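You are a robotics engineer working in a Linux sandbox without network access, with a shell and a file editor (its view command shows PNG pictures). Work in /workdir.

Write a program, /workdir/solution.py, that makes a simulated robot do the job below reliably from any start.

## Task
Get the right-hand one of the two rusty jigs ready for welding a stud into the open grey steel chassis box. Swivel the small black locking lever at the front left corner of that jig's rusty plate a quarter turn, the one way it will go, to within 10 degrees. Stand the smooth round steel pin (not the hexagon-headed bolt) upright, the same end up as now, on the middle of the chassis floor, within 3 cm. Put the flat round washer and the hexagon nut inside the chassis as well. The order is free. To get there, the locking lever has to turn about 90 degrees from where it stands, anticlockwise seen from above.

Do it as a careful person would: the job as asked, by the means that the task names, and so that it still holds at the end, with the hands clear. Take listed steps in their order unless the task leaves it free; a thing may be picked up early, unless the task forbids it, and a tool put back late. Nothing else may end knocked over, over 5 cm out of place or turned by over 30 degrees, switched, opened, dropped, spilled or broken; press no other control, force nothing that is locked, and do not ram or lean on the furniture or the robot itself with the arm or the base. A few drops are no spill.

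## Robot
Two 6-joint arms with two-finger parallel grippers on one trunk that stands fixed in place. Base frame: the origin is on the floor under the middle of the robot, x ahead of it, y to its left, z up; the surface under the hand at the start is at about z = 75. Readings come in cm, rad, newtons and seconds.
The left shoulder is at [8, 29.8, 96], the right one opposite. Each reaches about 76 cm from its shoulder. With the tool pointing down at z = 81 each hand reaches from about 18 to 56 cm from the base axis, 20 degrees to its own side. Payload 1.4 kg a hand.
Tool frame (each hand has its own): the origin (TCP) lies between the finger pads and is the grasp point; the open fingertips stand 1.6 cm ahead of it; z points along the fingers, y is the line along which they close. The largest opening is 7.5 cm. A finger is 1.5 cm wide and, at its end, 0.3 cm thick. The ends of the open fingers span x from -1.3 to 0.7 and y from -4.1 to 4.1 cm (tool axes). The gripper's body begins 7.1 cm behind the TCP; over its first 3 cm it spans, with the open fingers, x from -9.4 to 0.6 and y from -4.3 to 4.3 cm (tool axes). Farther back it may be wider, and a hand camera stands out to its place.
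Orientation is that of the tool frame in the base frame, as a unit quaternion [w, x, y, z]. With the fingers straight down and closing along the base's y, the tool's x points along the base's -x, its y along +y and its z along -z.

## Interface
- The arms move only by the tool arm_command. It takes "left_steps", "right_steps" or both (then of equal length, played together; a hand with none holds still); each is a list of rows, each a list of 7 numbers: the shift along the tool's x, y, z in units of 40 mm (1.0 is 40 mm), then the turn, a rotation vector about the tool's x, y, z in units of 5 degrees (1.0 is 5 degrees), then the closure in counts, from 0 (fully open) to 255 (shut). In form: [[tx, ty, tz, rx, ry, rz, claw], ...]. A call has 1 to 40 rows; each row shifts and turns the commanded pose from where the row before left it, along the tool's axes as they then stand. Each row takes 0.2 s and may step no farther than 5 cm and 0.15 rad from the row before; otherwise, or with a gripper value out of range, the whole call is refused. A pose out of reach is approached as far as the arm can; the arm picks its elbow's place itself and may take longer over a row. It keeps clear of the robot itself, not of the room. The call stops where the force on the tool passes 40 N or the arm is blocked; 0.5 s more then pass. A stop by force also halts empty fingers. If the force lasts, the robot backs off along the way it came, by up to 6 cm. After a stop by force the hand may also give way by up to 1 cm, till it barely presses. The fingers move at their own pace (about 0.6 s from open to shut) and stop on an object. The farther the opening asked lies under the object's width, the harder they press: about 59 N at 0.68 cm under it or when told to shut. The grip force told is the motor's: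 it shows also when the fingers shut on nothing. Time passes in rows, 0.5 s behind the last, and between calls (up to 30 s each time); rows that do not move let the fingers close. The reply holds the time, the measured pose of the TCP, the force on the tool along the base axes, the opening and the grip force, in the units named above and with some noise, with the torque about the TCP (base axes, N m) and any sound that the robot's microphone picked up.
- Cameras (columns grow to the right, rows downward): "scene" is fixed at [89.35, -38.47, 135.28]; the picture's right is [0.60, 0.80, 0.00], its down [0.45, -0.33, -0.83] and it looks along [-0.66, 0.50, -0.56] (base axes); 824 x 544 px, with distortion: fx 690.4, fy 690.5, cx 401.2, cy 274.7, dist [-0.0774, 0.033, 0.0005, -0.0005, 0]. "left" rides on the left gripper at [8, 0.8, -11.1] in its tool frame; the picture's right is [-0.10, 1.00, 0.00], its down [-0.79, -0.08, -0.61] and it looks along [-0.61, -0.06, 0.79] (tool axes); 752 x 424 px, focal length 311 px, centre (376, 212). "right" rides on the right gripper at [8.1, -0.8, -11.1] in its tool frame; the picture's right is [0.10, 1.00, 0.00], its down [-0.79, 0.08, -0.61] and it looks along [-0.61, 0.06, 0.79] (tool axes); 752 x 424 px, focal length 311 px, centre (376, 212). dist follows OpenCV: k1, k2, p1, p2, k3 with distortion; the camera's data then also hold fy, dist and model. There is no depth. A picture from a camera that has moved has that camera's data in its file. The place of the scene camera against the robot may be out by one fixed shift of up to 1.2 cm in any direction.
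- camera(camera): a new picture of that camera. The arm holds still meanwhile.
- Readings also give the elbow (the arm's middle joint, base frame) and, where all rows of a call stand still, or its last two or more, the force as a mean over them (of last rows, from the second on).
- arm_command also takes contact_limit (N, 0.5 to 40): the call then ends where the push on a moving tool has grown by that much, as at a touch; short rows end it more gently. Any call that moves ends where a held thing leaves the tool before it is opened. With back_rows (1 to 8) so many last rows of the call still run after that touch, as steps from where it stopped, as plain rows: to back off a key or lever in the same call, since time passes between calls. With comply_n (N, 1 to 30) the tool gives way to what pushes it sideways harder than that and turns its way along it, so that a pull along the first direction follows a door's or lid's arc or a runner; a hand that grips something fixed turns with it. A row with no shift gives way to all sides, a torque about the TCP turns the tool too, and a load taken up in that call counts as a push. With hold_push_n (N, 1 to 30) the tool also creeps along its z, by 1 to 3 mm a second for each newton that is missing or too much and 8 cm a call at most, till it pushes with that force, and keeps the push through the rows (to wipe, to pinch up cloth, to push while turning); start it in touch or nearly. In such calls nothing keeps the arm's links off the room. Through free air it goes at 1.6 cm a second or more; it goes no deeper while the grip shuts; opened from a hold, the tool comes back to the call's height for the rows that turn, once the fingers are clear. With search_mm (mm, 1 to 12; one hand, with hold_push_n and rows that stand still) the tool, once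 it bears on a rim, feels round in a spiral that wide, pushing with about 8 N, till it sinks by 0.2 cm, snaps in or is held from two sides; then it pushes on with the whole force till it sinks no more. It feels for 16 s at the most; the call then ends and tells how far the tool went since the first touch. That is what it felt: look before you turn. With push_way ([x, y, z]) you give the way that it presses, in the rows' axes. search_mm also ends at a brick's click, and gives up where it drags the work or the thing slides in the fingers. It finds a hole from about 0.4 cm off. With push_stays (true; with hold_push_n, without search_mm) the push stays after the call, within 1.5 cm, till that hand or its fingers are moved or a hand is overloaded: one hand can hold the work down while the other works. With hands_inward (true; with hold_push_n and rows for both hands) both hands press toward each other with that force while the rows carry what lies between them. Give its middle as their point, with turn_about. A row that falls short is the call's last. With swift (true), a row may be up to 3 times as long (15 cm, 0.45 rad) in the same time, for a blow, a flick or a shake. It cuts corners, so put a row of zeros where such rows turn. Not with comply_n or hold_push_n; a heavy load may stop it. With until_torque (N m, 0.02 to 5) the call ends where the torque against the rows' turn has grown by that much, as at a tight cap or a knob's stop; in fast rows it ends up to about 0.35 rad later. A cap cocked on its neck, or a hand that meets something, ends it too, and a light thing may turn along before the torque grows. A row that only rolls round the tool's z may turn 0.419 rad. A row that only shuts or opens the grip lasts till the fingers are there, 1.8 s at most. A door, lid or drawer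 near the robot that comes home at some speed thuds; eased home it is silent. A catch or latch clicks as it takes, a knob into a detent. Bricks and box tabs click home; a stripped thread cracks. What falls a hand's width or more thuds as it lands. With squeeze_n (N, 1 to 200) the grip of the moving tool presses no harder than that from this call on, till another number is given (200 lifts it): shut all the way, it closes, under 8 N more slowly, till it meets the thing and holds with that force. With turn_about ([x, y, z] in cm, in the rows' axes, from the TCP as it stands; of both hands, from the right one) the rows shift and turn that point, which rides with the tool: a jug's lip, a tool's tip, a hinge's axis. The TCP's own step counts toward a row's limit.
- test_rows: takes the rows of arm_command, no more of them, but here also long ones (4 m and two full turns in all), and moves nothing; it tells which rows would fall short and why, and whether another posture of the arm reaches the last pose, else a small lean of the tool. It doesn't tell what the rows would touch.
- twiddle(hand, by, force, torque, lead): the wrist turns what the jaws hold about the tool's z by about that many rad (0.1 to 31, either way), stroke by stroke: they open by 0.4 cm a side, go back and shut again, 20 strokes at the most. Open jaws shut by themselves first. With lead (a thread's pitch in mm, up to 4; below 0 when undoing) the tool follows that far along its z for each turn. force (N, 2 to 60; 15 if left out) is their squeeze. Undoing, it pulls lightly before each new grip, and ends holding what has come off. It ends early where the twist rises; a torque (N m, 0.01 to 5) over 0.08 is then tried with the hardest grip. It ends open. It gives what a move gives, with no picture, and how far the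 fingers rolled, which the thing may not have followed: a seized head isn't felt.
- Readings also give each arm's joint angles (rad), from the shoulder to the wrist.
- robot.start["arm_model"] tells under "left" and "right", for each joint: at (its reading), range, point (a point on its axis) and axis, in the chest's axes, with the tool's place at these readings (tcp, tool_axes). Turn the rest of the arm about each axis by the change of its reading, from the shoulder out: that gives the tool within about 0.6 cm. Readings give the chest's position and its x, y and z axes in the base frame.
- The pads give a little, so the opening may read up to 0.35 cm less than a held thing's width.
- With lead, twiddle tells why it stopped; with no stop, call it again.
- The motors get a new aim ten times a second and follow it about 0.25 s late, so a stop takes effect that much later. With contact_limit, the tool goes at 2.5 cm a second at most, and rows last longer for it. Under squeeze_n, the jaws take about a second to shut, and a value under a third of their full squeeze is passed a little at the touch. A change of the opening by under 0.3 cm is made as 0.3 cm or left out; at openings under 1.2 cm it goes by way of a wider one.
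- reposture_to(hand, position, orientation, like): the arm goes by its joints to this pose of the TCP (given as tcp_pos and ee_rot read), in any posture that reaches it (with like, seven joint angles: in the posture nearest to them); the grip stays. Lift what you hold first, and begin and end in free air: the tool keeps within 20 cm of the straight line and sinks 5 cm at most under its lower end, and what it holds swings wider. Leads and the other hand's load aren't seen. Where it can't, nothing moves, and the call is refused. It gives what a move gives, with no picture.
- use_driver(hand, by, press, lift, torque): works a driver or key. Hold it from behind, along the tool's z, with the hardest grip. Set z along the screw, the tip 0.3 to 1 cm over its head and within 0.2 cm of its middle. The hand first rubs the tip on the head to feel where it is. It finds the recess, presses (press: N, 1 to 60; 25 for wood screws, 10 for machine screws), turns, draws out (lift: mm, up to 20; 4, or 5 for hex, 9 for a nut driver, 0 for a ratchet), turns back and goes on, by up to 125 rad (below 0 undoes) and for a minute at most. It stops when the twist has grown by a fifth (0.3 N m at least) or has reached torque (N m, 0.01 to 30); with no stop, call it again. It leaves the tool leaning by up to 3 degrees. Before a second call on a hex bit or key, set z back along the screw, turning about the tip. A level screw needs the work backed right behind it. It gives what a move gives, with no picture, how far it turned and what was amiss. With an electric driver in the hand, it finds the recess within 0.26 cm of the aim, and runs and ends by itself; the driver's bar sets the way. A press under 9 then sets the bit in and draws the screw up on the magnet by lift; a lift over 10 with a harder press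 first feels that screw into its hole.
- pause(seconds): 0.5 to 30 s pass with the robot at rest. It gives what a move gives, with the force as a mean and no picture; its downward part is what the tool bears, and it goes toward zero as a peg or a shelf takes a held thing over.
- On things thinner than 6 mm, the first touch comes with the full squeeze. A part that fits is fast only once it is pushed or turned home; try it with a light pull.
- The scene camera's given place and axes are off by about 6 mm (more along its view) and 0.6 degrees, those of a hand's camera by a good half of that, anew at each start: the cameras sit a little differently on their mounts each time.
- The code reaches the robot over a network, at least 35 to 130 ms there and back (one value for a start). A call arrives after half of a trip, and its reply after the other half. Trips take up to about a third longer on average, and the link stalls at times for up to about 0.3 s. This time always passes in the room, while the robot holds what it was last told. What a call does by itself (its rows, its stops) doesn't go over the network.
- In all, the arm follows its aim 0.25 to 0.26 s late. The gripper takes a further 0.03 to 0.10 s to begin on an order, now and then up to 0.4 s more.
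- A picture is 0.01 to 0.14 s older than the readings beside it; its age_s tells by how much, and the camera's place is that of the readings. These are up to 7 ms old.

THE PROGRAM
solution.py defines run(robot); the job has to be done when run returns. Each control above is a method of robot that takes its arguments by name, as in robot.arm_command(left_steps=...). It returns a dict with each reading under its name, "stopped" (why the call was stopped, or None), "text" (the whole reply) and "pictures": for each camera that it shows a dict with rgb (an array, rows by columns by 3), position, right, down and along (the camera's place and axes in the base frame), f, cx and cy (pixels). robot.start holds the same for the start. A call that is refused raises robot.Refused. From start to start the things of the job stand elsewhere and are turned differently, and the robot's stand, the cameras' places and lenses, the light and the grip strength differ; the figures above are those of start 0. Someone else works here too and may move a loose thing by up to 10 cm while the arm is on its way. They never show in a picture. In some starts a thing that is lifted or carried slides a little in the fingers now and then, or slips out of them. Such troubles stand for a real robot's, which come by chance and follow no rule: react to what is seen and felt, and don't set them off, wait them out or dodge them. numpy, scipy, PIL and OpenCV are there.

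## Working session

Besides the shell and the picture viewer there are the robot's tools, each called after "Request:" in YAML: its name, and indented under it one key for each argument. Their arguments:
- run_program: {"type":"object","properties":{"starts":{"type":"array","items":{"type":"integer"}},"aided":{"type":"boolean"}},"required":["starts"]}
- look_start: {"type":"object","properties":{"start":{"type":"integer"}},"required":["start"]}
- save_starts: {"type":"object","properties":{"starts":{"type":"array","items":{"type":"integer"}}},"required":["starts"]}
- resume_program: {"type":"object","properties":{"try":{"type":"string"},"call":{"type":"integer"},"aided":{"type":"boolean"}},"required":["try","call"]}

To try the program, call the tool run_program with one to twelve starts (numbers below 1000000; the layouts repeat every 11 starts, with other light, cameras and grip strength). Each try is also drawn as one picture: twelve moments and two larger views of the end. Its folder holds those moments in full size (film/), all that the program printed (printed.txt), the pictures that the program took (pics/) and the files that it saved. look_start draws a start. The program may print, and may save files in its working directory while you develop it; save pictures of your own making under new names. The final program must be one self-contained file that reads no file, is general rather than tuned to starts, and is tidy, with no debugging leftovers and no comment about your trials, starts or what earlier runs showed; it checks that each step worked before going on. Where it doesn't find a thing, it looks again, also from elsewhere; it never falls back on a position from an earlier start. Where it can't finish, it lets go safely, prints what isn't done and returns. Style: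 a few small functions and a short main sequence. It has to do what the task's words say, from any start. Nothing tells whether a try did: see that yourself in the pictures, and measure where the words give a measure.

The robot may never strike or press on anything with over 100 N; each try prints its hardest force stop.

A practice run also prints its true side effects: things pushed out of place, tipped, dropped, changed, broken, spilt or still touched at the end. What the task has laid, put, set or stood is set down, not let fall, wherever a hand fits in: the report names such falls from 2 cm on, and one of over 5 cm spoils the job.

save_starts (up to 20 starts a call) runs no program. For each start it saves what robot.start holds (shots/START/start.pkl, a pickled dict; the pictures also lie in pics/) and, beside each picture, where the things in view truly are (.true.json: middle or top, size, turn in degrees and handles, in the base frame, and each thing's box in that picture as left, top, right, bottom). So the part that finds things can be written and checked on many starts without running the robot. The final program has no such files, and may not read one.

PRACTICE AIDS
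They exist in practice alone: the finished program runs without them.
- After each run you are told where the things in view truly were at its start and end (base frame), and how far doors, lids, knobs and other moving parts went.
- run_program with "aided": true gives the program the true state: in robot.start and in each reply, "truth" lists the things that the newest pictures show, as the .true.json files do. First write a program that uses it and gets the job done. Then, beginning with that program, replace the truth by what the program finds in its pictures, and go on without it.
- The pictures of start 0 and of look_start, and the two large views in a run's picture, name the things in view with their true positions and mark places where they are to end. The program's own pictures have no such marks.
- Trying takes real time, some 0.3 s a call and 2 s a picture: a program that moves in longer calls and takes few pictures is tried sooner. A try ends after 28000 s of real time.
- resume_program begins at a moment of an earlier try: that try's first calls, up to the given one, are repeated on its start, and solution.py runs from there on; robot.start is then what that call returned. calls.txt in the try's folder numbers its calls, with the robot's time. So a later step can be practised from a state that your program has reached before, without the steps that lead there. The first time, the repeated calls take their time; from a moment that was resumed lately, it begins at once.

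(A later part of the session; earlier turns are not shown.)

View /workdir/v/a.png

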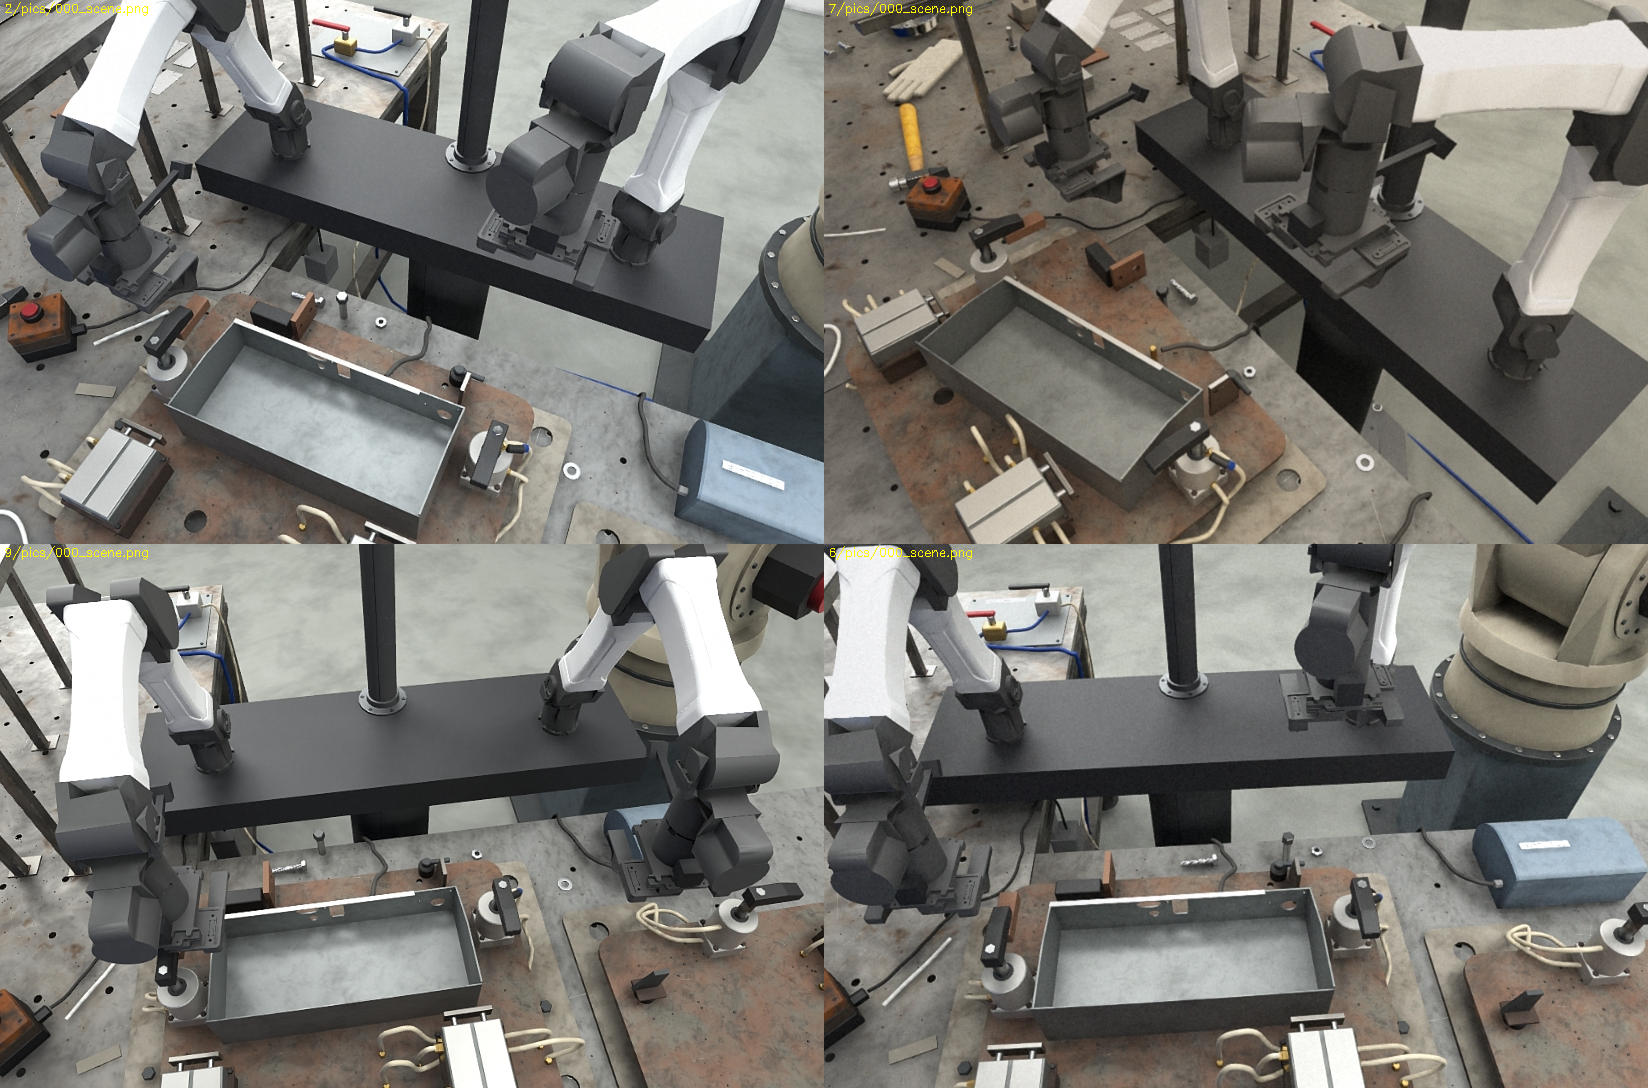

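View /workdir/v/b.png

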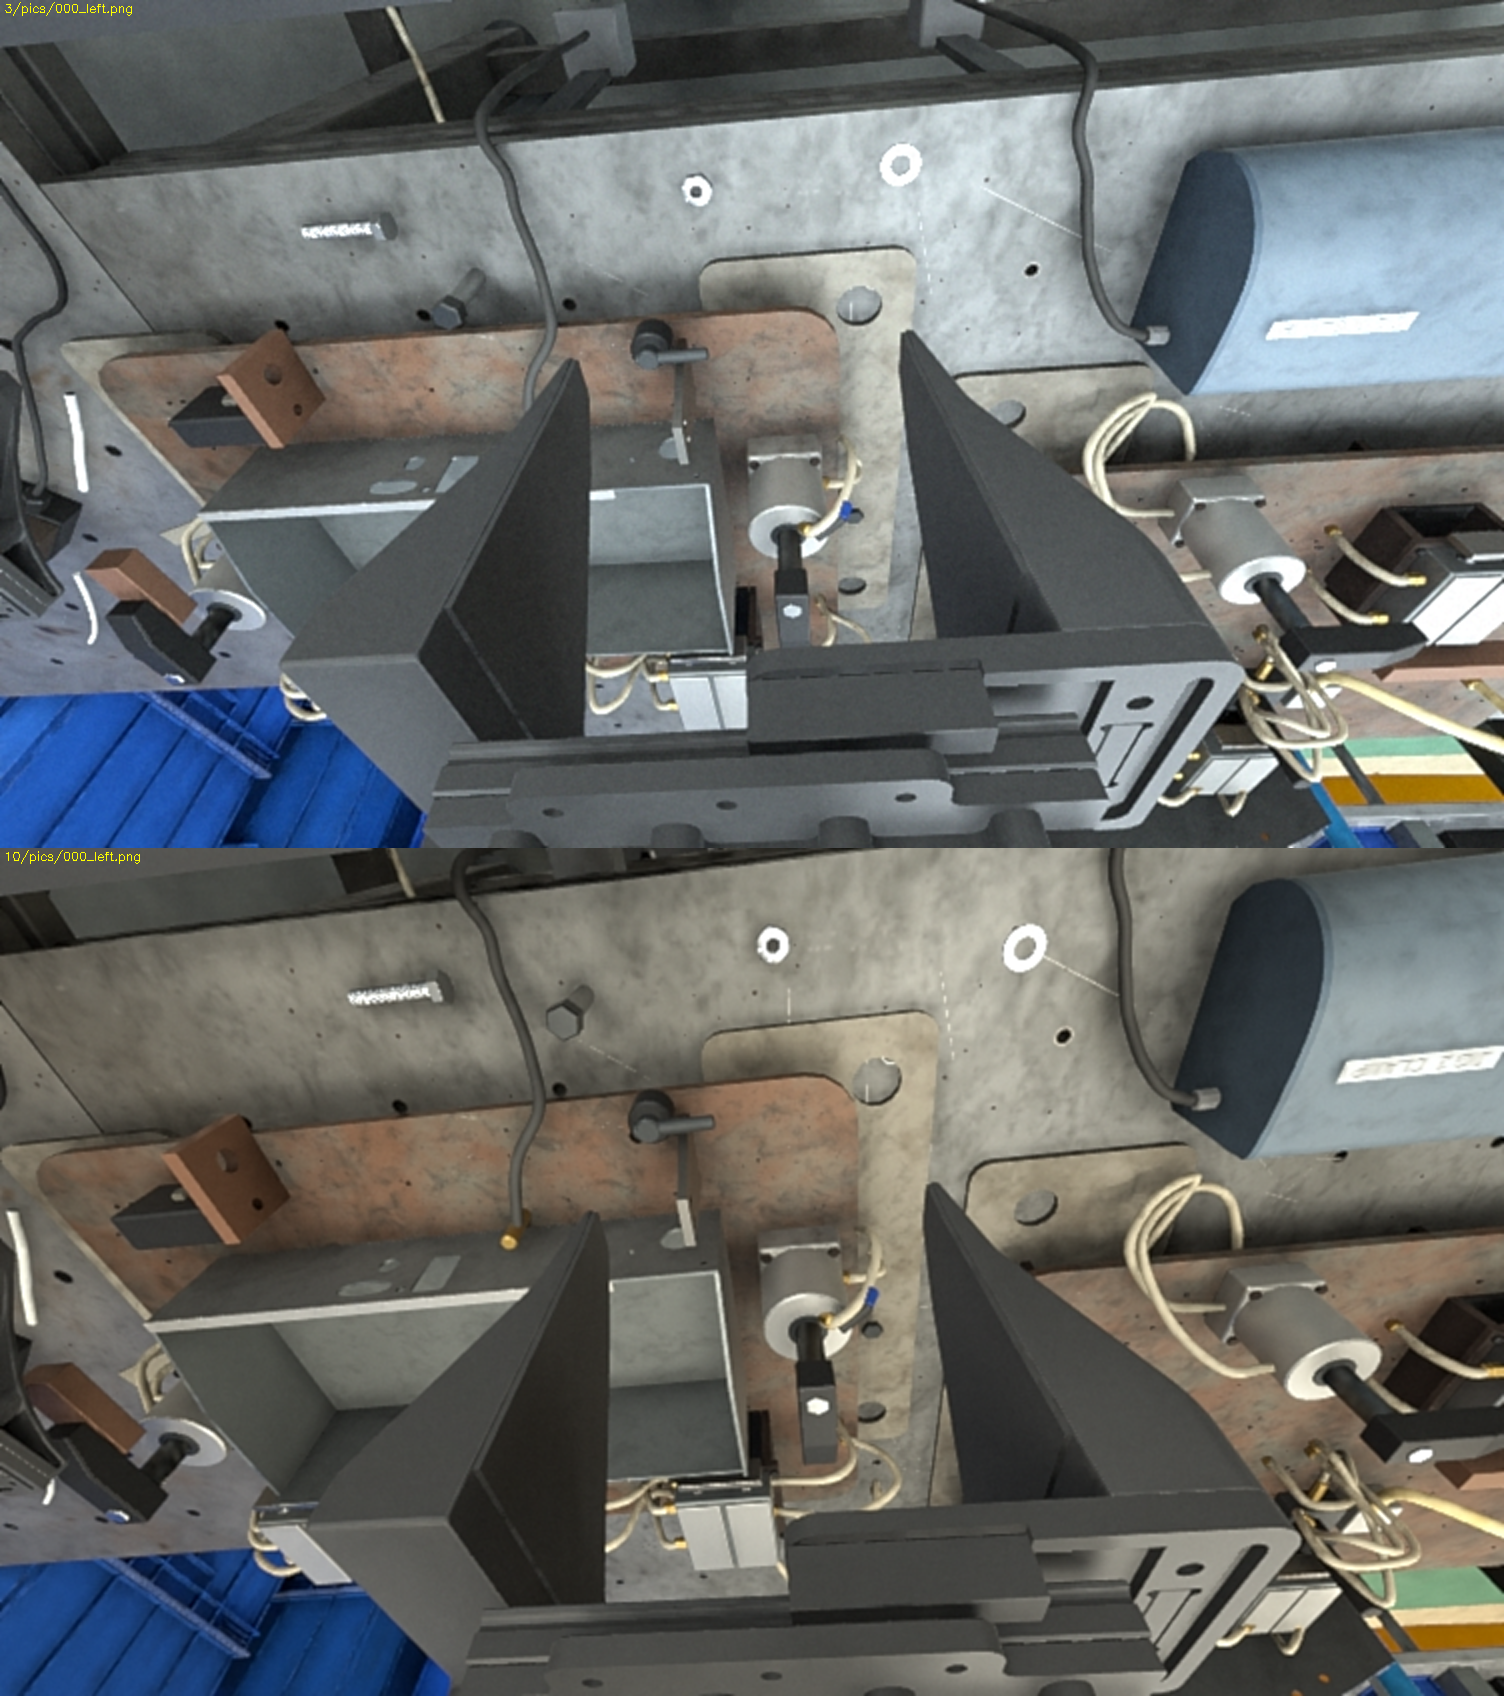

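```bash
cd /workdir; cat > lib.py <<'E'
import json,pickle,glob,os,cv2,numpy as np
from scipy.spatial.transform import Rotation as Rot
from scipy.optimize import least_squares
np.set_printoptions(precision=2,suppress=True,linewidth=200)
def RC(c): 
    R=np.array([c['right'],c['down'],c['along']],float).T
    return Rot.from_matrix(R).as_matrix(),np.array(c['position'],float)
def proj(c,P,R=None,C=None):
    if R is None: R,C=RC(c)
    q=(np.atleast_2d(P)-C)@R
    K=np.array([[c['f'],0,c['cx']],[0,c.get('fy',c['f']),c['cy']],[0,0,1]])
    return cv2.projectPoints(q,np.zeros(3),np.zeros(3),K,np.array(c.get('dist',[0]*5),float))[0][:,0]
E
cat > t1.py <<'E'
from lib import *
for s in sorted(int(x) for x in os.listdir('shots')):
  for cam in ['left','scene']:
    T={t['name']:t for t in json.load(open(f'shots/{s}/pics/000_{cam}.true.json'))['things']}
    c=json.load(open(f'shots/{s}/pics/000_{cam}.json'))
    o=[]
    for n in ['stop pin','washer','nut','bolt']:
        if 'box' in T[n]:
            b=T[n]['box'];o.append(np.round(np.array([b[0]+b[2],b[1]+b[3]])/2-proj(c,T[n]['centre'])[0]))
    if o: print(s,cam,c['f'],*o)
E
python3 t1.py
python3 - <<'E'
import cv2,json,numpy as np
rows=[]
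for n in ['stop pin','bolt','locking lever','nut','washer']:
  r=[]
  for s,cam in [(0,'left'),(2,'left'),(6,'left'),(8,'left'),(17,'left'),(0,'scene'),(2,'scene'),(6,'scene'),(13,'scene')]:
    T={t['name']:t for t in json.load(open(f'/workdir/shots/{s}/pics/000_{cam}.true.json'))['things']}
    im=cv2.imread(f'/workdir/shots/{s}/pics/000_{cam}.png');b=T[n]['box']
    c=cv2.getRectSubPix(im,(60,60),((b[0]+b[2])//2+.5,(b[1]+b[3])//2+.5))
    r.append(cv2.resize(c,None,fx=3,fy=3,interpolation=cv2.INTER_CUBIC))
  rows.append(np.hstack(r))
cv2.imwrite('/workdir/v/a.png',np.vstack(rows))
E
```

```text
0 left 310.9 [-10.  15.] [-9.  6.] [-9. 10.] [-4. 15.]
0 scene 690.4 [ 1. -2.] [ 1. -0.] [ 0. -1.] [11. -4.]
1 left 310.9 [-1. 22.]
1 scene 562.1 [ 1. -5.] [5. 0.] [ 0. -2.] [-0. -2.]
2 left 310.9 [18.  5.] [ 21. -14.] [16. -1.] [26.  3.]
2 scene 617.0 [-5. -4.] [-3. -1.] [-3. -3.] [-3. -1.]
3 left 310.9 [-3. -5.] [ 3. -4.] [ 1. -6.] [  1. -10.]
3 scene 594.8 [ 0. -8.] [ 2. -1.] [ 1. -1.] [ 6. -4.]
4 scene 690.4 [-4. -5.] [-2.  1.] [-3.  1.] [-5.  3.]
6 left 310.9 [ -7. -11.] [ -5. -15.] [ -6. -16.] [ -7. -12.]
6 scene 614.0 [ -4. -10.] [-5. -8.] [-5. -9.] [-4. -9.]
7 left 310.9 [12.  5.] [9. 1.] [9. 3.] [18.  3.]
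7 scene 657.2 [-11.  -5.] [-7.  4.] [-10.   1.] [-9.  1.]
8 left 310.9 [1. 2.] [4. 2.] [4. 0.] [ 7. -5.]
8 scene 637.8 [ 7. -2.] [ 6. -1.] [ 6. -1.] [6. 2.]
9 left 310.9 [-12.  19.]
9 scene 584.5 [ 5. -2.] [ 8. -2.] [ 7. -1.] [ 6. -1.]
10 left 310.9 [-9.  4.] [-5.  1.] [-6.  1.] [-6.  1.]
10 scene 558.7 [ 4. -1.] [ 4. -0.] [ 4. -0.] [ 5. -1.]
11 left 310.9 [-8. 16.] [-11.   7.] [-9. 12.] [-1. 17.]
11 scene 667.7 [  5. -14.] [  3. -13.] [  3. -13.] [  4. -12.]
12 left 310.9 [-1. 17.]
12 scene 513.4 [3. 2.] [5. 3.] [3. 2.] [3. 3.]
13 left 310.9 [16.  1.] [ 18. -15.] [15. -4.] [26. -2.]
13 scene 562.8 [-8. -6.] [-6. -4.] [-7. -6.] [-5. -4.]
14 scene 690.4 [ 2. -8.] [ 4. -4.] [ 3. -3.] [2. 1.]
15 scene 690.4 [-7. -4.] [-6.  0.] [-6.  1.] [-0. -1.]
17 left 310.9 [-10.  -8.] [ -6. -17.] [ -8. -13.] [-9. -8.]
17 scene 546.4 [ 2. -5.] [ 0. -4.] [ 1. -4.] [ 1. -4.]
18 scene 613.4 [  5. -12.] [ 8. -6.] [ 6. -5.] [ 5. -3.]
19 left 310.9 [7. 6.] [6. 4.] [10.  6.] [19. -1.]
19 scene 690.4 [  8. -11.] [  7. -11.] [ 7. -9.] [ 7. -7.]
```

View /workdir/v/a.png

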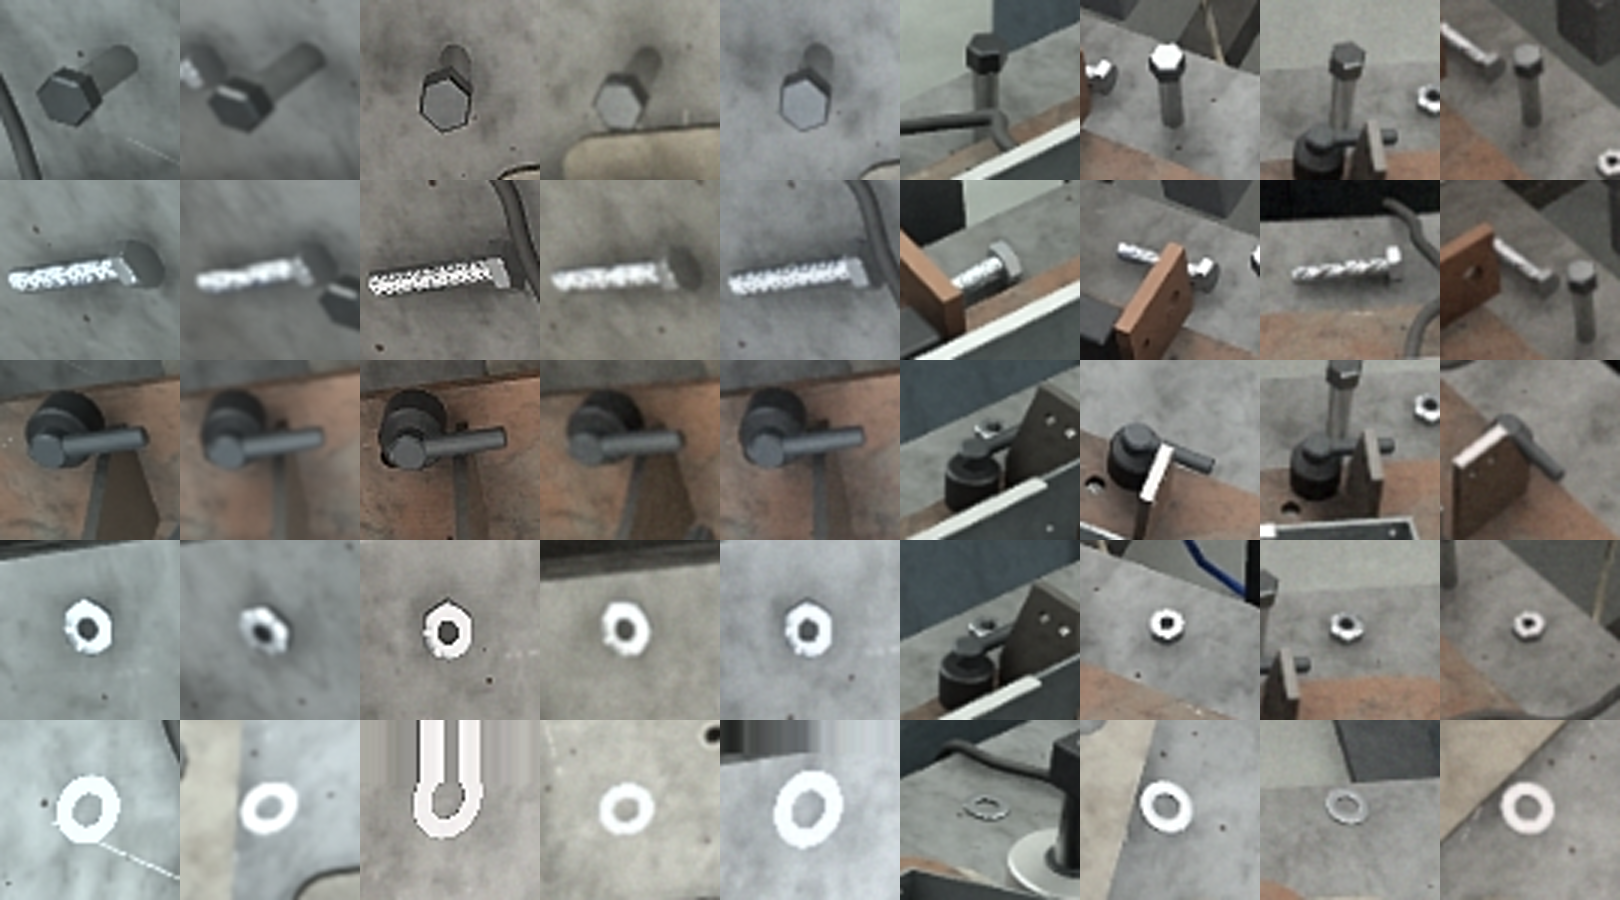

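```bash
cd /workdir; python3 -c "
import cv2,scipy,numpy;print(cv2.__version__,scipy.__version__,numpy.__version__,hasattr(cv2,'SIFT_create'),hasattr(cv2,'createLineSegmentDetector'))"; pip list 2>/dev/null | head -40; free -g; df -h . | tail -1
cat > solution.py <<'E'
import numpy as np, pickle
from scipy.spatial.transform import Rotation as Rot
np.set_printoptions(precision=2,suppress=True,linewidth=200)
DOWN=Rot.from_euler('y',180,degrees=True)
def ori(yaw=0,pitch=0,roll=0): return Rot.from_euler('ZYX',[yaw,pitch,roll],degrees=True)*DOWN
LOG=[]
class Arm:
    def __init__(s,robot,side):
        s.robot,s.side,s.r=robot,side,robot.start
        s.cp,s.cR=s.pose(); s.claw=0
    def pose(s):
        return np.array(s.r[s.side+'_tcp_pos']),Rot.from_quat(np.roll(s.r[s.side+'_ee_rot'],-1))
    def go(s,p,R,step=3,**kw):
        p=np.array(p,float);rv=(s.cR.inv()*R).as_rotvec()
        n=int(max(1,np.ceil(np.linalg.norm(p-s.cp)/step),np.ceil(np.linalg.norm(rv)/0.12)))
        rows=[[*((s.cR*Rot.from_rotvec(rv*i/n)).inv().apply(p-s.cp)/n/4),*(np.degrees(rv)/n/5),s.claw] for i in range(n)]
        rows+=[[0]*6+[s.claw]]*2
        s.r=s.robot.arm_command(**{s.side+'_steps':[[float(x) for x in r] for r in rows]},**kw)
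        s.cp,s.cR=p,R
        q,Q=s.pose()
        print(s.side,p,'err',q-p,np.degrees((Q*R.inv()).as_rotvec()),s.r['stopped'],s.r[s.side+'_ft_force'],s.r[s.side+'_joint angles'],list(s.r['pictures']),s.r['time'])
    def pic(s,cam=None):
        r=s.robot.camera(camera=cam or s.side); LOG.append((s.side,cam or s.side,s.cp,s.cR.as_matrix(),r,s.r)); return r
def run(robot):
    L,Rr=Arm(robot,'left'),Arm(robot,'right')
    for a in (L,Rr): a.go([*a.cp[:2],104],DOWN)
    print(L.r['text'])
    for a,sg in ((L,1),(Rr,-1)):
        a.go([26,30*sg,104],DOWN)
    r=L.pic('scene'); print(r['text'],list(r))
    for a,sg in ((L,1),(Rr,-1)):
        for p,o in [((26,25,104),(0,0)),((26,12,104),(0,0)),((26,0,104),(0,0)),((32,-10,103),(0,0)),((38,0,103),(0,0)),((48,0,103),(0,0)),((48,0,96),(0,0)),((48,0,103),(-40,0)),((36,15,100),(0,20)),((30,15,94),(0,0)),((30,15,94),(-60,0)),((30,15,94),(60,0)),((30,0,94),(0,0))]:
            a.go([p[0],p[1]*sg,p[2]],ori(o[0]*sg,o[1])); a.pic()
        a.claw=255; a.go(a.cp,a.cR); a.pic(); print(a.r[a.side+'_opening'])
        a.claw=128; a.go(a.cp,a.cR); a.pic(); print(a.r[a.side+'_opening']); a.pic('scene')
        a.claw=0
        a.go([26,30*sg,104],DOWN)
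    pickle.dump((robot.start,LOG),open('log.pkl','wb'))
E
```

```text
4.12.0 1.16.1 2.3.5 True True
               total        used        free      shared  buff/cache   available
Mem:               3           0           3           0           0           3
Swap:              0           0           0
/dev/vda        252G  1.5G   80G   2% /
```

Request:
run_program:
  starts: [2]
  aided: true

```text
start 2: the program ran to its end; ended at 69 s after 69 calls; force stops 1, the hardest at 40 N; side effects: none; picture: runs/002_start2/film.png
truly, at the start (base frame, cm): locking lever middle [34.8, 13.1, 82.6], turned to 0.0 degrees (shut 0.0, open 90.0); stop pin middle [28.5, -8.9, 77.9], turned -62.0 degrees; steel chassis middle [49.5, -1.5, 84.6], turned -90.0 degrees; washer middle [39.1, 31.0, 75.1], turned 103.0 degrees; nut middle [27.4, -2.9, 75.4], turned 147.0 degrees; right swing clamp arm middle [47.6, -22.4, 90.5], turned to 0.0 degrees (shut 0.0, open 90.0); right swing clamp rod middle [51.6, -22.4, 87.3], slid to 0.0 (shut 0.0, open 1.2); air tube offcut middle [44.2, -38.8, 75.3], turned -90.0 degrees; start box lead middle [26.5, -31.0, 74.4]; steel strip middle [55.4, -36.7, 75.1], turned -72.0 degrees; red start button middle [51.1, -49.2, 82.8], slid to -0.0 (shut 0.0, open 0.4); bolt middle [28.0, -15.7, 75.9], turned -90.0 degrees; start button box middle [50.4, -48.5, 78.9], turned -48.0 degrees; left swing clamp arm middle [48.5, 20.0, 91.7], turned to 0.0 degrees (shut 0.0, open 90.0); left swing clamp rod middle [46.2, 20.0, 87.5], slid to 0.0 (shut 0.0, open 3.0); hammer middle [47.8, -72.0, 76.5], turned -105.0 degrees
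truly, at the end (base frame, cm): locking lever middle [34.8, 13.1, 82.6], turned to 0.0 degrees (shut 0.0, open 90.0); stop pin middle [28.5, -8.9, 77.9], turned -62.0 degrees; steel chassis middle [49.5, -1.5, 84.6], turned -90.0 degrees; washer middle [39.1, 31.0, 75.1], turned 103.0 degrees; nut middle [27.4, -2.9, 75.4], turned 147.0 degrees; foot switch middle [33.6, 54.6, 79.3], turned -90.0 degrees; start box lead middle [26.5, -31.0, 74.4]; used test coupon middle [31.2, -58.0, 116.1], turned -90.0 degrees; left swing clamp arm middle [48.5, 20.0, 91.7], turned to 0.0 degrees (shut 0.0, open 90.0); left swing clamp rod middle [46.2, 20.0, 87.5], slid to 0.0 (shut 0.0, open 3.0); rear jig near clamp rod middle [52.9, 52.1, 88.3], slid to 0.0 (shut 0.0, open 2.5); bolt middle [28.0, -15.7, 75.9], turned -90.0 degrees; right swing clamp arm middle [47.6, -22.4, 90.5], turned to 0.0 degrees (shut 0.0, open 90.0); pedal lead middle [25.6, 38.9, 66.1]; air tube offcut middle [44.2, -38.8, 75.3], turned -90.0 degrees; stop pin middle [19.0, -71.0, 78.5], turned -90.0 degrees
truly, parts that move: locking lever turns from 0 (shut) to 90 (open) degrees: 0 at the start, 0 to 0 on the way, 0 at the end; right swing clamp arm turns from 0 (shut) to 90 (open) degrees: 0 at the start, 0 to 0 on the way, 0 at the end; right swing clamp rod slides from 0 (shut) to 12 (open) mm: 0 at the start, 0 to 0 on the way, 0 at the end; red start button slides from 0 (shut) to 4 (open) mm: -0 at the start, -0 to -0 on the way, -0 at the end; left swing clamp arm turns from 0 (shut) to 90 (open) degrees: 0 at the start, 0 to 0 on the way, 0 at the end; left swing clamp rod slides from 0 (shut) to 30 (open) mm: 0 at the start, 0 to 0 on the way, 0 at the end; rear jig near clamp arm turns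 from 0 (shut) to 90 (open) degrees: 0 at the start, 0 to 0 on the way, 0 at the end; rear jig near clamp rod slides from 0 (shut) to 25 (open) mm: 0 at the start, 0 to 0 on the way, 0 at the end
04.] err [-0.35 -0.07 -3.21] [-0.    0.11  0.34] None [-2.3, -0.5, -2.0] [0.202, -0.096, 0.0, 1.805, 1.433, 1.571, 0.197] [] 40.0
right [ 26. -12. 104.] err [-0.26 -0.02 -3.17] [ 0.34 -0.11  0.34] None [-1.7, -3.3, -3.2] [0.639, 0.11, 0.0, 1.595, 1.429, 1.567, 0.634] [] 42.1
right [ 26.   0. 104.] err [-0.24 -0.15 -3.08] [ 0.46 -0.11  0.34] None [-3.6, -5.3, -2.7] [0.888, 0.452, 0.0, 1.15, 1.531, 1.566, 0.883] [] 44.0
right [ 32.  10. 103.] err [-6.1  -9.94 -2.15] [0.34 0.   0.34] None [-4.5, -6.1, -4.5] [0.89, 0.466, 0.0, 1.134, 1.536, 1.566, 0.883] [] 44.9
right [ 38.   0. 103.] err [-6.07 -9.7  -2.51] [ 0.    0.34 -0.34] None [4.4, 3.5, 2.4] [0.588, 0.375, 0.0, 1.278, 1.492, 1.569, 0.595] [] 46.9
right [ 48.   0. 103.] err [-12.84  -9.78  -2.21] [ 0.46 -0.57  0.  ] None [1.1, 1.8, 0.5] [0.541, 0.482, 0.0, 1.112, 1.536, 1.567, 0.541] [] 48.2
right [48.  0. 96.] err [-12.71  -9.62  -2.68] [ 0.23 -0.11  0.11] None [2.8, 1.5, -0.4] [0.543, 0.478, 0.0, 1.415, 1.244, 1.569, 0.543] [] 49.9
right [ 48.   0. 103.] err [-12.78 -10.03  -2.57] [ 0.64 -0.74 -0.59] None [-2.5, -2.1, -2.3] [0.609, 0.503, 0.0, 1.093, 1.529, 1.571, -0.077] [] 52.2
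right [ 36. -15. 100.] err [-12.37  -9.78  -2.66] [ 0.21 -0.66  0.54] None [3.7, 0.9, 1.0] [0.192, 0.122, 0.0, 1.834, 1.517, 1.508, 0.171] [] 54.7
right [ 30. -15.  94.] err [-12.4   -9.65  -2.53] [ 0.57 -0.34  0.34] None [1.6, 0.4, 1.6] [0.316, -0.393, 0.0, 2.398, 1.126, 1.564, 0.312] [] 56.4
right [ 30. -15.  94.] err [-12.41  -9.65  -2.54] [  0.7   -0.01 -59.66] None [2.6, -0.6, 2.2] [0.316, -0.393, 0.0, 2.398, 1.126, 1.564, 0.312] [] 57.3
right [ 30. -15.  94.] err [-12.44  -9.61  -2.54] [ 0.35 -1.   17.44] None [0.6, 0.8, 1.7] [0.154, -0.487, 0.0, 2.45, 1.161, 1.564, 0.897] [] 59.4
right [30.  0. 94.] err [-17.15 -10.65  -2.7 ] [ 0.11 -0.23 16.55] None [-0.2, -1.4, 0.0] [1.079, -0.113, 0.0, 2.201, 1.049, 1.573, 0.789] [] 62.5
right [30.  0. 94.] err [-17.15 -10.58  -2.7 ] [ 0.12 -0.35 17.14] None [0.9, -2.5, -0.1] [1.084, -0.113, 0.0, 2.199, 1.047, 1.574, 0.785] [] 64.1
0.0
right [30.  0. 94.] err [-17.15 -10.57  -2.69] [ 0.12 -0.35 17.14] None [-0.2, -1.5, -1.1] [1.084, -0.113, 0.0, 2.199, 1.049, 1.574, 0.787] [] 65.6
3.7
right [ 26. -30. 104.] err [-8.68 -8.06 -3.6 ] [-0.11  0.23 17.36] stopped in row 12 (right hand): the force on the tool passed its limit at 40 N (the readings are from after the stop); the commanded pose is now the measured one [0.6, 0.0, -0.2] [-0.407, -0.387, 0.0, 2.04, 1.489, 1.573, -0.712] [] 68.8
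```

View /workdir/runs/002_start2/film.png

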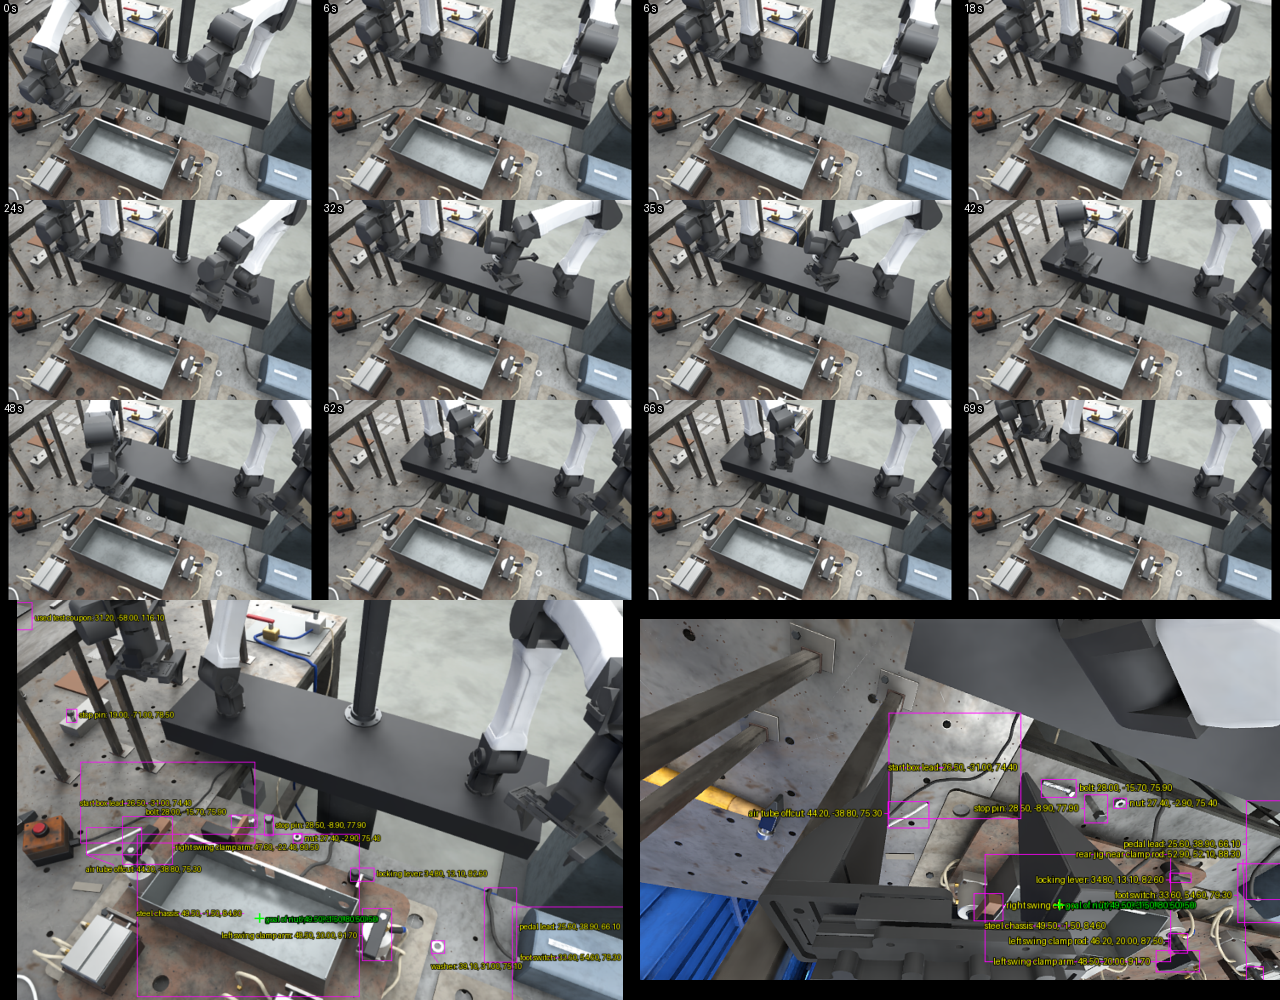

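```bash
cd /workdir/runs/002_start2; ls . pics film | head -60 | tr '\n' ' '; head -c 6000 printed.txt | cut -c1-260; head -5 calls.txt | cut -c1-200
```

```text
.: calls.txt film film.png log.pkl pics printed.txt solution.py  film: 00_0s.png 01_6s.png 02_6s.png 03_18s.png 04_24s.png 05_32s.png 06_35s.png 07_42s.png 08_48s.png 09_62s.png 10_66s.png 11_69s.png  pics: 000_left.json 000_left.png 000_right.json 000_right.png 000_scene.json 000_scene.png 006_scene.json 006_scene.png 008_left.json 008_left.png 010_left.json 010_left.png 012_left.json 012_left.png 015_left.json 015_left.png 017_left.json 017_left.png 019_left.json 019_left.png 021_left.json 021_left.png 024_left.json 024_left.png 026_left.json 026_left.png 028_left.json 028_left.png 031_left.json 031_left.png 033_left.json 033_left.png 036_left.json 036_left.png 038_left.json 038_left.png left [ 27.24  18.98 104.  ] err [ 0.    0.01 -0.68] [0.  0.8 0. ] None [0.7, -0.4, -0.3] [0.403, 0.056, 0.0, 1.559, 1.541, 1.566, 0.403] [] 0.8
right [ 39.74 -30.18 104.  ] err [-0.23 -0.07 -2.99] [-0.11 -0.23  0.11] None [-4.0, 0.8, -1.5] [-0.005, 0.436, 0.0, 1.171, 1.532, 1.573, -0.007] [] 2.4
time: 0.8
left_tcp_pos: [27.24, 18.99, 103.32]
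left_ee_rot: [-0.007, 0.0, 1.0, 0.0]
left_ft_force: [0.7, -0.4, -0.3]
left_wrist_torque: [0.0, 0.0, -0.01]
left_opening: 7.5
left_finger_force: 0.1
left_joint angles: [0.403, 0.056, 0.0, 1.559, 1.541, 1.566, 0.403]
left_elbow: [9.21, 28.59, 122.38]
left hand out of reach, approached as far as the arm can: row 1 (row 1: joint 4 at its end (1 is at the shoulder); short by 0.7 cm and 0.017 rad)
right_tcp_pos: [39.74, -30.2, 88.42]
right_ee_rot: [0.001, -0.002, 1.0, -0.003]
right_ft_force: [-0.2, 1.0, 0.0]
right_wrist_torque: [0.0, 0.04, 0.0]
right_opening: 7.5
right_finger_force: 0.1
right_joint angles: [-0.003, 0.468, 0.0, 1.628, 1.045, 1.576, -0.007]
right_elbow: [19.9, -30.0, 119.6]
left joints allow a turn about the tool's z of: [0.0, 0.0]
chest position: [0.02, -0.01, 96.01]
chest axes: [[1.0, 0.0, 0.0], [0.0, 1.0, 0.0], [0.0, 0.0, 1.0]]
left [ 26.  30. 104.] err [ 0.25 -0.09 -0.91] [0.23 0.69 0.11] None [3.1, -0.5, 0.9] [0.005, -0.07, 0.0, 1.693, 1.531, 1.574, 0.007] [] 4.2
right [ 26. -30. 104.] err [ 0.11 -0.03 -3.07] [-0.11 -0.23  0.23] None [2.8, 0.2, 1.6] [0.002, -0.101, 0.0, 1.805, 1.435, 1.573, -0.002] [] 6.2
taken ['stopped', 'text', 'taken', 'truth', 'pictures']
left [ 26.  25. 104.] err [-0.03  0.12 -0.9 ] [ 0.11  0.92 -0.34] None [-2.2, 0.4, -3.3] [0.197, -0.059, 0.0, 1.684, 1.532, 1.569, 0.194] [] 7.7
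left [ 26.  12. 104.] err [-0.32  1.92 -0.84] [-0.11  0.69 -0.46] None [-0.4, 1.4, -1.4] [0.585, 0.093, 0.0, 1.524, 1.534, 1.562, 0.578] [] 9.4
left [ 26.   0. 104.] err [-0.27  9.   -1.1 ] [-0.23  0.69 -0.34] None [-2.9, 3.8, -3.9] [0.71, 0.208, 0.0, 1.403, 1.539, 1.56, 0.705] [] 10.5
left [ 32. -10. 103.] err [-4.96 16.62 -0.55] [-0.46  0.46  0.11] None [-3.0, 3.1, -3.0] [0.738, 0.302, 0.0, 1.3, 1.539, 1.56, 0.74] [] 11.6
left [ 38.   0. 103.] err [-4.78 16.41 -1.02] [-0.23  0.46  0.34] None [-0.3, 0.0, -1.6] [0.401, 0.298, 0.0, 1.325, 1.524, 1.562, 0.407] [] 13.5
left [ 48.   0. 103.] err [-13.35  16.39  -0.86] [-0.57 -0.34  0.23] None [-7.7, 1.8, -5.0] [0.387, 0.342, 0.0, 1.255, 1.534, 1.564, 0.391] [] 14.4
left [48.  0. 96.] err [-13.    16.18  -0.67] [-0.57 -0.34  0.23] None [2.2, -0.7, 0.9] [0.389, 0.339, 0.0, 1.534, 1.262, 1.564, 0.393] [] 16.1
left [ 48.   0. 103.] err [-13.19  16.49  -0.97] [-1.18 -0.55  0.12] None [-3.6, 1.2, -2.3] [0.464, 0.349, 0.0, 1.25, 1.525, 1.559, -0.232] [] 18.4
left [ 36.  15. 100.] err [-4.44  5.6   0.83] [ -5.41 -14.59 -28.65] None [3.7, -1.2, 2.3] [0.365, 0.251, 0.0, 1.447, 1.529, 1.555, -0.143] [] 19.6
left [30. 15. 94.] err [-2.26  7.34 -0.4 ] [ -5.57 -14.51 -28.1 ] None [1.8, -1.7, 1.5] [0.312, -0.223, 0.0, 2.185, 0.922, 1.491, -0.169] [] 21.3
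left [30. 15. 94.] err [-2.17  7.22 -0.3 ] [ -6.14 -14.82 -27.94] None [2.9, -0.4, 1.8] [0.476, -0.326, 0.0, 2.274, 0.922, 1.527, -1.056] [] 24.3
left [30. 15. 94.] err [-2.23  7.47 -0.31] [ -5.25 -14.83 -28.69] None [2.7, -0.9, 1.8] [0.124, -0.258, 0.0, 2.234, 0.922, 1.449, 0.682] [] 29.0
left [30.  0. 94.] err [-9.81  9.4   0.01] [ -6.03 -14.15 -27.96] None [-1.5, 2.8, -1.2] [0.944, -0.159, 0.0, 2.117, 0.93, 1.649, 0.443] [] 31.9
left [30.  0. 94.] err [-9.77  9.42  0.02] [ -5.81 -14.28 -27.99] None [0.5, 3.2, -1.1] [0.944, -0.159, 0.0, 2.117, 0.929, 1.653, 0.443] [] 33.6
0.0
left [30.  0. 94.] err [-9.74  9.45  0.01] [ -5.8  -14.16 -27.96] None [-1.4, 2.4, -1.7] [0.942, -0.155, 0.0, 2.115, 0.93, 1.651, 0.443] [] 35.2
3.7
left [ 26.  30. 104.] err [ 3.14  8.92 -2.46] [ -5.46 -14.4  -28.1 ] None [-2.3, -2.2, -2.3] [-0.384, -0.108, 0.0, 1.768, 1.335, 1.347, -0.862] [] 38.6
right [ 26. -25. 104.] err [-0.35 -0.07 -3.21] [-0.    0.11  0.34] None [-2.3, -0.5, -2.0] [0.202, -0.096, 0.0, 1.805, 1.433, 1.571, 0.197] [] 40.0
right [ 26. -12. 104.] err [-0.26 -0.02 -3.17] [ 0.34 -0.11  0.34] None [-1.7, -3.3, -3.2] [0.639, 0.11, 0.0, 1.595, 1.429, 1.567, 0.634] [] 42.1
right [ 26.   0. 104.] err [-0.24 -0.15 -3.08] [ 0.46 -0.11  0.34] None [-3.6, -5.3, -2.7] [0.888, 0.452, 0.0, 1.15, 1.531, 1.566, 0.883] [] 44.0
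right [ 32.  10. 103.] err [-6.1  -9.94 -2.15] [0.34 0.   0.34] None [-4.5, -6.1, -4.5] [0.89, 0.466, 0.0, 1.134, 1.536, 1.566, 0.883] [] 44.9
right [ 38.   0. 103.] err [-6.07 -9.7  -2.51] [ 0.    0.34 -0.34] None [4.4, 3.5, 2.4] [0.588, 0.375, 0.0, 1.278, 1.492, 1.569, 0.595] [] 46.9
right [ 48.   0. 103.] err [-12.84  -9.78  -2.21] [ 0.46 -0.57  0.  ] None [1.1, 1.8, 0.5] [0.541, 0.482, 0.0, 1.112, 1.536, 1.567, 0.541] [] 48.2
right [48.  0. 96.] err [-12.71  -9.62  -2.68] [ 0.23 -0.11  0.11] None [2.8, 1.5, -0.4] [0.543, 0.478, 0.0, 1.415, 1.244, 1.569, 0.543] [] 49.9
right [ 48.   0. 103.] err [-12.78 -10.03  -2.57] [ 0.64 -0.74 -0.59] None [-2.5, -2.1, -2.3] [0.609, 0.503, 0.0, 1.093, 1.529, 1.571, -0.077] [] 52.2
right [ 36. -15. 100.] err [-12.37  -9.78  -2.66] [ 0.21 -0.66  0.54] None [3.7, 0.9, 1.0] [0.192, 0.122, 0.0, 1.834, 1.517, 1.508, 0.171] [] 54.7
right [ 30. -15.  94.] err [-12.4   -9.65  -2.53] [ 0.57 -0.34  0.34] None [1.6, 0.4, 1.6] [0.316, -0.393, 0.0, 2.398, 1.126, 1.564, 0.312] [] 56.4
right [ 30. -15.  94.] err [-12.41  -9.65  -2.54] [  0.7   -0.01 -59.66] None [2.6, -0.6, 2.2] [0.316, -0.393, 0.0, 2.398, 1.126, 1.564, 0.312] [] 57.3
right [ 30. -15.  94.] err [-12.44  -9.61  -2.54] [ 0.35 -1.   17.44] None [0.6, 0.8, 1.7] [0.154, -0.487, 0.0, 2.45, 1.161, 1.564, 0.897] [] 59.4
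right [30.  0. 94.] err [-17.15 -10.65  -2.7 ] [ 0.11 -0.23 16.55] None [-0.2, -1.4, 0.0] [1.079, -0.113, 0.0, 2.201, 1.049, 1.573, 0.789] [] 62.5
right [30.  0. 94.] err [-17.15 -10.58  -2.7 ] [ 0.12 -0.35 17.14] None [0.9, -2.5, -0.1] [1.084, -0.113, 0.0, 2.199, 1.047, 1.574, 0.785] [] 64.1
0.0
right [30.  0. 94.] err [-17.15 -10.57  -2.69] [ 0.12 -0.35 17.
1 0.8 s arm_command
2 2.4 s arm_command
3 4.2 s arm_command
4 6.2 s arm_command
5 6.3 s camera
```

```bash
cd /workdir; cat > t2.py <<'E'
from lib import *
for s in sorted(int(x) for x in os.listdir('shots')):
    T=json.load(open(f'shots/{s}/pics/000_scene.true.json'))['things']
    print(s,[(t['centre'],t.get('size'),t['yaw']) for t in T if t['name']=='stop pin'][1:],end='; ')
st,LOG=pickle.load(open('runs/002_start2/log.pkl','rb'))
print([t for t in LOG[0][4]['truth'] if t['name']=='stop pin'] if isinstance(LOG[0][4]['truth'],list) else LOG[0][4]['truth'].keys())
print(str(LOG[1][4]['truth'])[:600]); print(LOG[1][4]['taken'], LOG[1][4]['pictures']['left']['right'], LOG[1][5].keys())
ims=[]
for s in [7,13,8,2]:
    T=json.load(open(f'shots/{s}/pics/000_scene.true.json'))['things']
    off=np.array(T[0]['pivot'])-[34.8,12.3,80]
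    c=json.load(open(f'shots/{s}/pics/000_scene.json'));u=proj(c,np.array([19,-71,78.5])+off)[0]
    ims.append(cv2.resize(cv2.getRectSubPix(cv2.imread(f'shots/{s}/pics/000_scene.png'),(60,60),tuple(u)),None,fx=4,fy=4,interpolation=cv2.INTER_CUBIC))
c=json.load(open('runs/002_start2/pics/006_scene.json'));u=proj(c,np.array([19,-71,78.5]))[0]
ims.append(cv2.resize(cv2.getRectSubPix(cv2.imread('runs/002_start2/pics/006_scene.png'),(60,60),tuple(u)),None,fx=4,fy=4,interpolation=cv2.INTER_CUBIC))
cv2.imwrite('v/a.png',np.hstack(ims))
E
python3 t2.py
cat > kin.py <<'E'
import numpy as np, pickle
from scipy.spatial.transform import Rotation as Rot
np.set_printoptions(precision=2,suppress=True,linewidth=200)
def ori(yaw=0,tilt=0): return Rot.from_euler('ZY',[yaw,180-tilt],degrees=True).as_matrix()
def fk(m,q,chest=np.array([0,0,96.])):
    R=np.eye(3);t=np.zeros(3);pts=[];ax=[]
    for p,a,d in zip(np.array(m['point']),np.array(m['axis']),np.array(q)-m['at']):
        pts.append(R@p+t+chest);ax.append(R@a)
        S=Rot.from_rotvec(a*d).as_matrix()
        t=t+R@(p-S@p);R=R@S
    return R@m['tcp']+t+chest,R@np.array(m['tool_axes']).T,np.array(pts),np.array(ax)
def ik(m,p,R):
    q=np.array([0,.5,0,1.5,.8,1.57,0]);lo,hi=np.array(m['range']).T
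    for i in range(40):
        P,Q,pts,ax=fk(m,q)
        e=np.r_[(p-P)/20,Rot.from_matrix(R@Q.T).as_rotvec()]
        if np.linalg.norm(e)<1e-4: return q,np.delete(np.minimum(q-lo,hi-q),2).min()
        J=np.c_[np.cross(ax,P-pts)/20,ax].T
        d=J.T@np.linalg.solve(J@J.T+1e-3*np.eye(6),e); q=q+d/max(1,abs(d).max()/.4)
    return q,-9
E
cat > t3.py <<'E'
from kin import *
st=pickle.load(open('shots/0/start.pkl','rb'));m=st['arm_model']['left']
for z in (77,81,86,92,97,102):
    o=[]
    for r in range(14,66,4):
        ok=[t for t in range(-40,80,5) if ik(m,np.array([6+r,30,z]),ori(0,t))[1]>.05]
        o.append(f'{r}:{min(ok)}..{max(ok)}' if ok else f'{r}:-')
    print(z,*o)
E
python3 t3.py
```

```text
0 []; 1 []; 2 []; 3 []; 4 []; 6 []; 7 []; 8 []; 9 []; 10 []; 11 []; 12 []; 13 []; 14 []; 15 []; 17 []; 18 []; 19 []; [{'name': 'stop pin', 'centre': [28.5, -8.9, 77.9], 'size': [1.9, 1.6, 5.8], 'yaw': -62.0, 'tilt': 0, 'foot_top_z': [75.0, 80.8]}]
[{'name': 'locking lever', 'centre': [34.8, 13.1, 82.6], 'moves': 'turns', 'axis': [0.0, 0.0, 1.0], 'pivot': [34.8, 12.3, 80.0], 'now': 0.0, 'shut_open': [0.0, 90.0]}, {'name': 'stop pin', 'centre': [28.5, -8.9, 77.9], 'size': [1.9, 1.6, 5.8], 'yaw': -62.0, 'tilt': 0, 'foot_top_z': [75.0, 80.8]}, {'name': 'steel chassis', 'centre': [49.5, -1.5, 84.6], 'size': [33.5, 15.5, 9.2], 'yaw': -90.0, 'tilt': 0, 'foot_top_z': [80.0, 89.2]}, {'name': 'washer', 'centre': [39.1, 31.0, 75.1], 'size': [2.4, 2.4, 0.3], 'yaw': 103.0, 'tilt': 0, 'foot_top_z': [75.0, 75.3]}, {'name': 'nut', 'centre': [27.4, -2.9
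 [0.1  0.99 0.  ] dict_keys(['stopped', 'text', 'time', 'left_tcp_pos', 'left_ee_rot', 'left_ft_force', 'left_mean force', 'left_wrist_torque', 'left_opening', 'left_finger_force', 'left_joint angles', 'left_elbow', 'right_tcp_pos', 'right_ee_rot', 'right_ft_force', 'right_mean force', 'right_wrist_torque', 'right_opening', 'right_finger_force', 'right_joint angles', 'right_elbow', "left joints allow a turn about the tool's z of", 'chest position', 'chest axes', 'truth', 'pictures'])
77 14:-40..15 18:-40..25 22:-40..35 26:-40..45 30:-35..55 34:-30..60 38:-20..65 42:-15..70 46:-5..70 50:5..75 54:15..75 58:25..75 62:35..75
81 14:-40..25 18:-40..30 22:-40..40 26:-40..45 30:-35..55 34:-25..65 38:-20..70 42:-10..70 46:-5..75 50:5..75 54:15..75 58:25..75 62:35..75
86 14:-40..45 18:-40..45 22:-40..50 26:-35..55 30:-25..60 34:-20..75 38:-15..75 42:-5..75 46:0..75 50:10..75 54:20..75 58:30..75 62:35..75
92 14:-40..50 18:-30..60 22:-25..65 26:-20..65 30:-15..70 34:-10..75 38:-5..75 42:0..75 46:5..75 50:15..75 54:25..75 58:30..75 62:40..75
97 14:-15..55 18:-15..65 22:-15..75 26:-10..75 30:-5..75 34:0..75 38:0..75 42:5..75 46:15..75 50:20..75 54:30..75 58:35..75 62:45..75
102 14:5..65 18:5..70 22:0..75 26:0..75 30:5..75 34:5..75 38:10..75 42:15..75 46:20..75 50:25..75 54:35..75 58:45..75 62:50..75
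```

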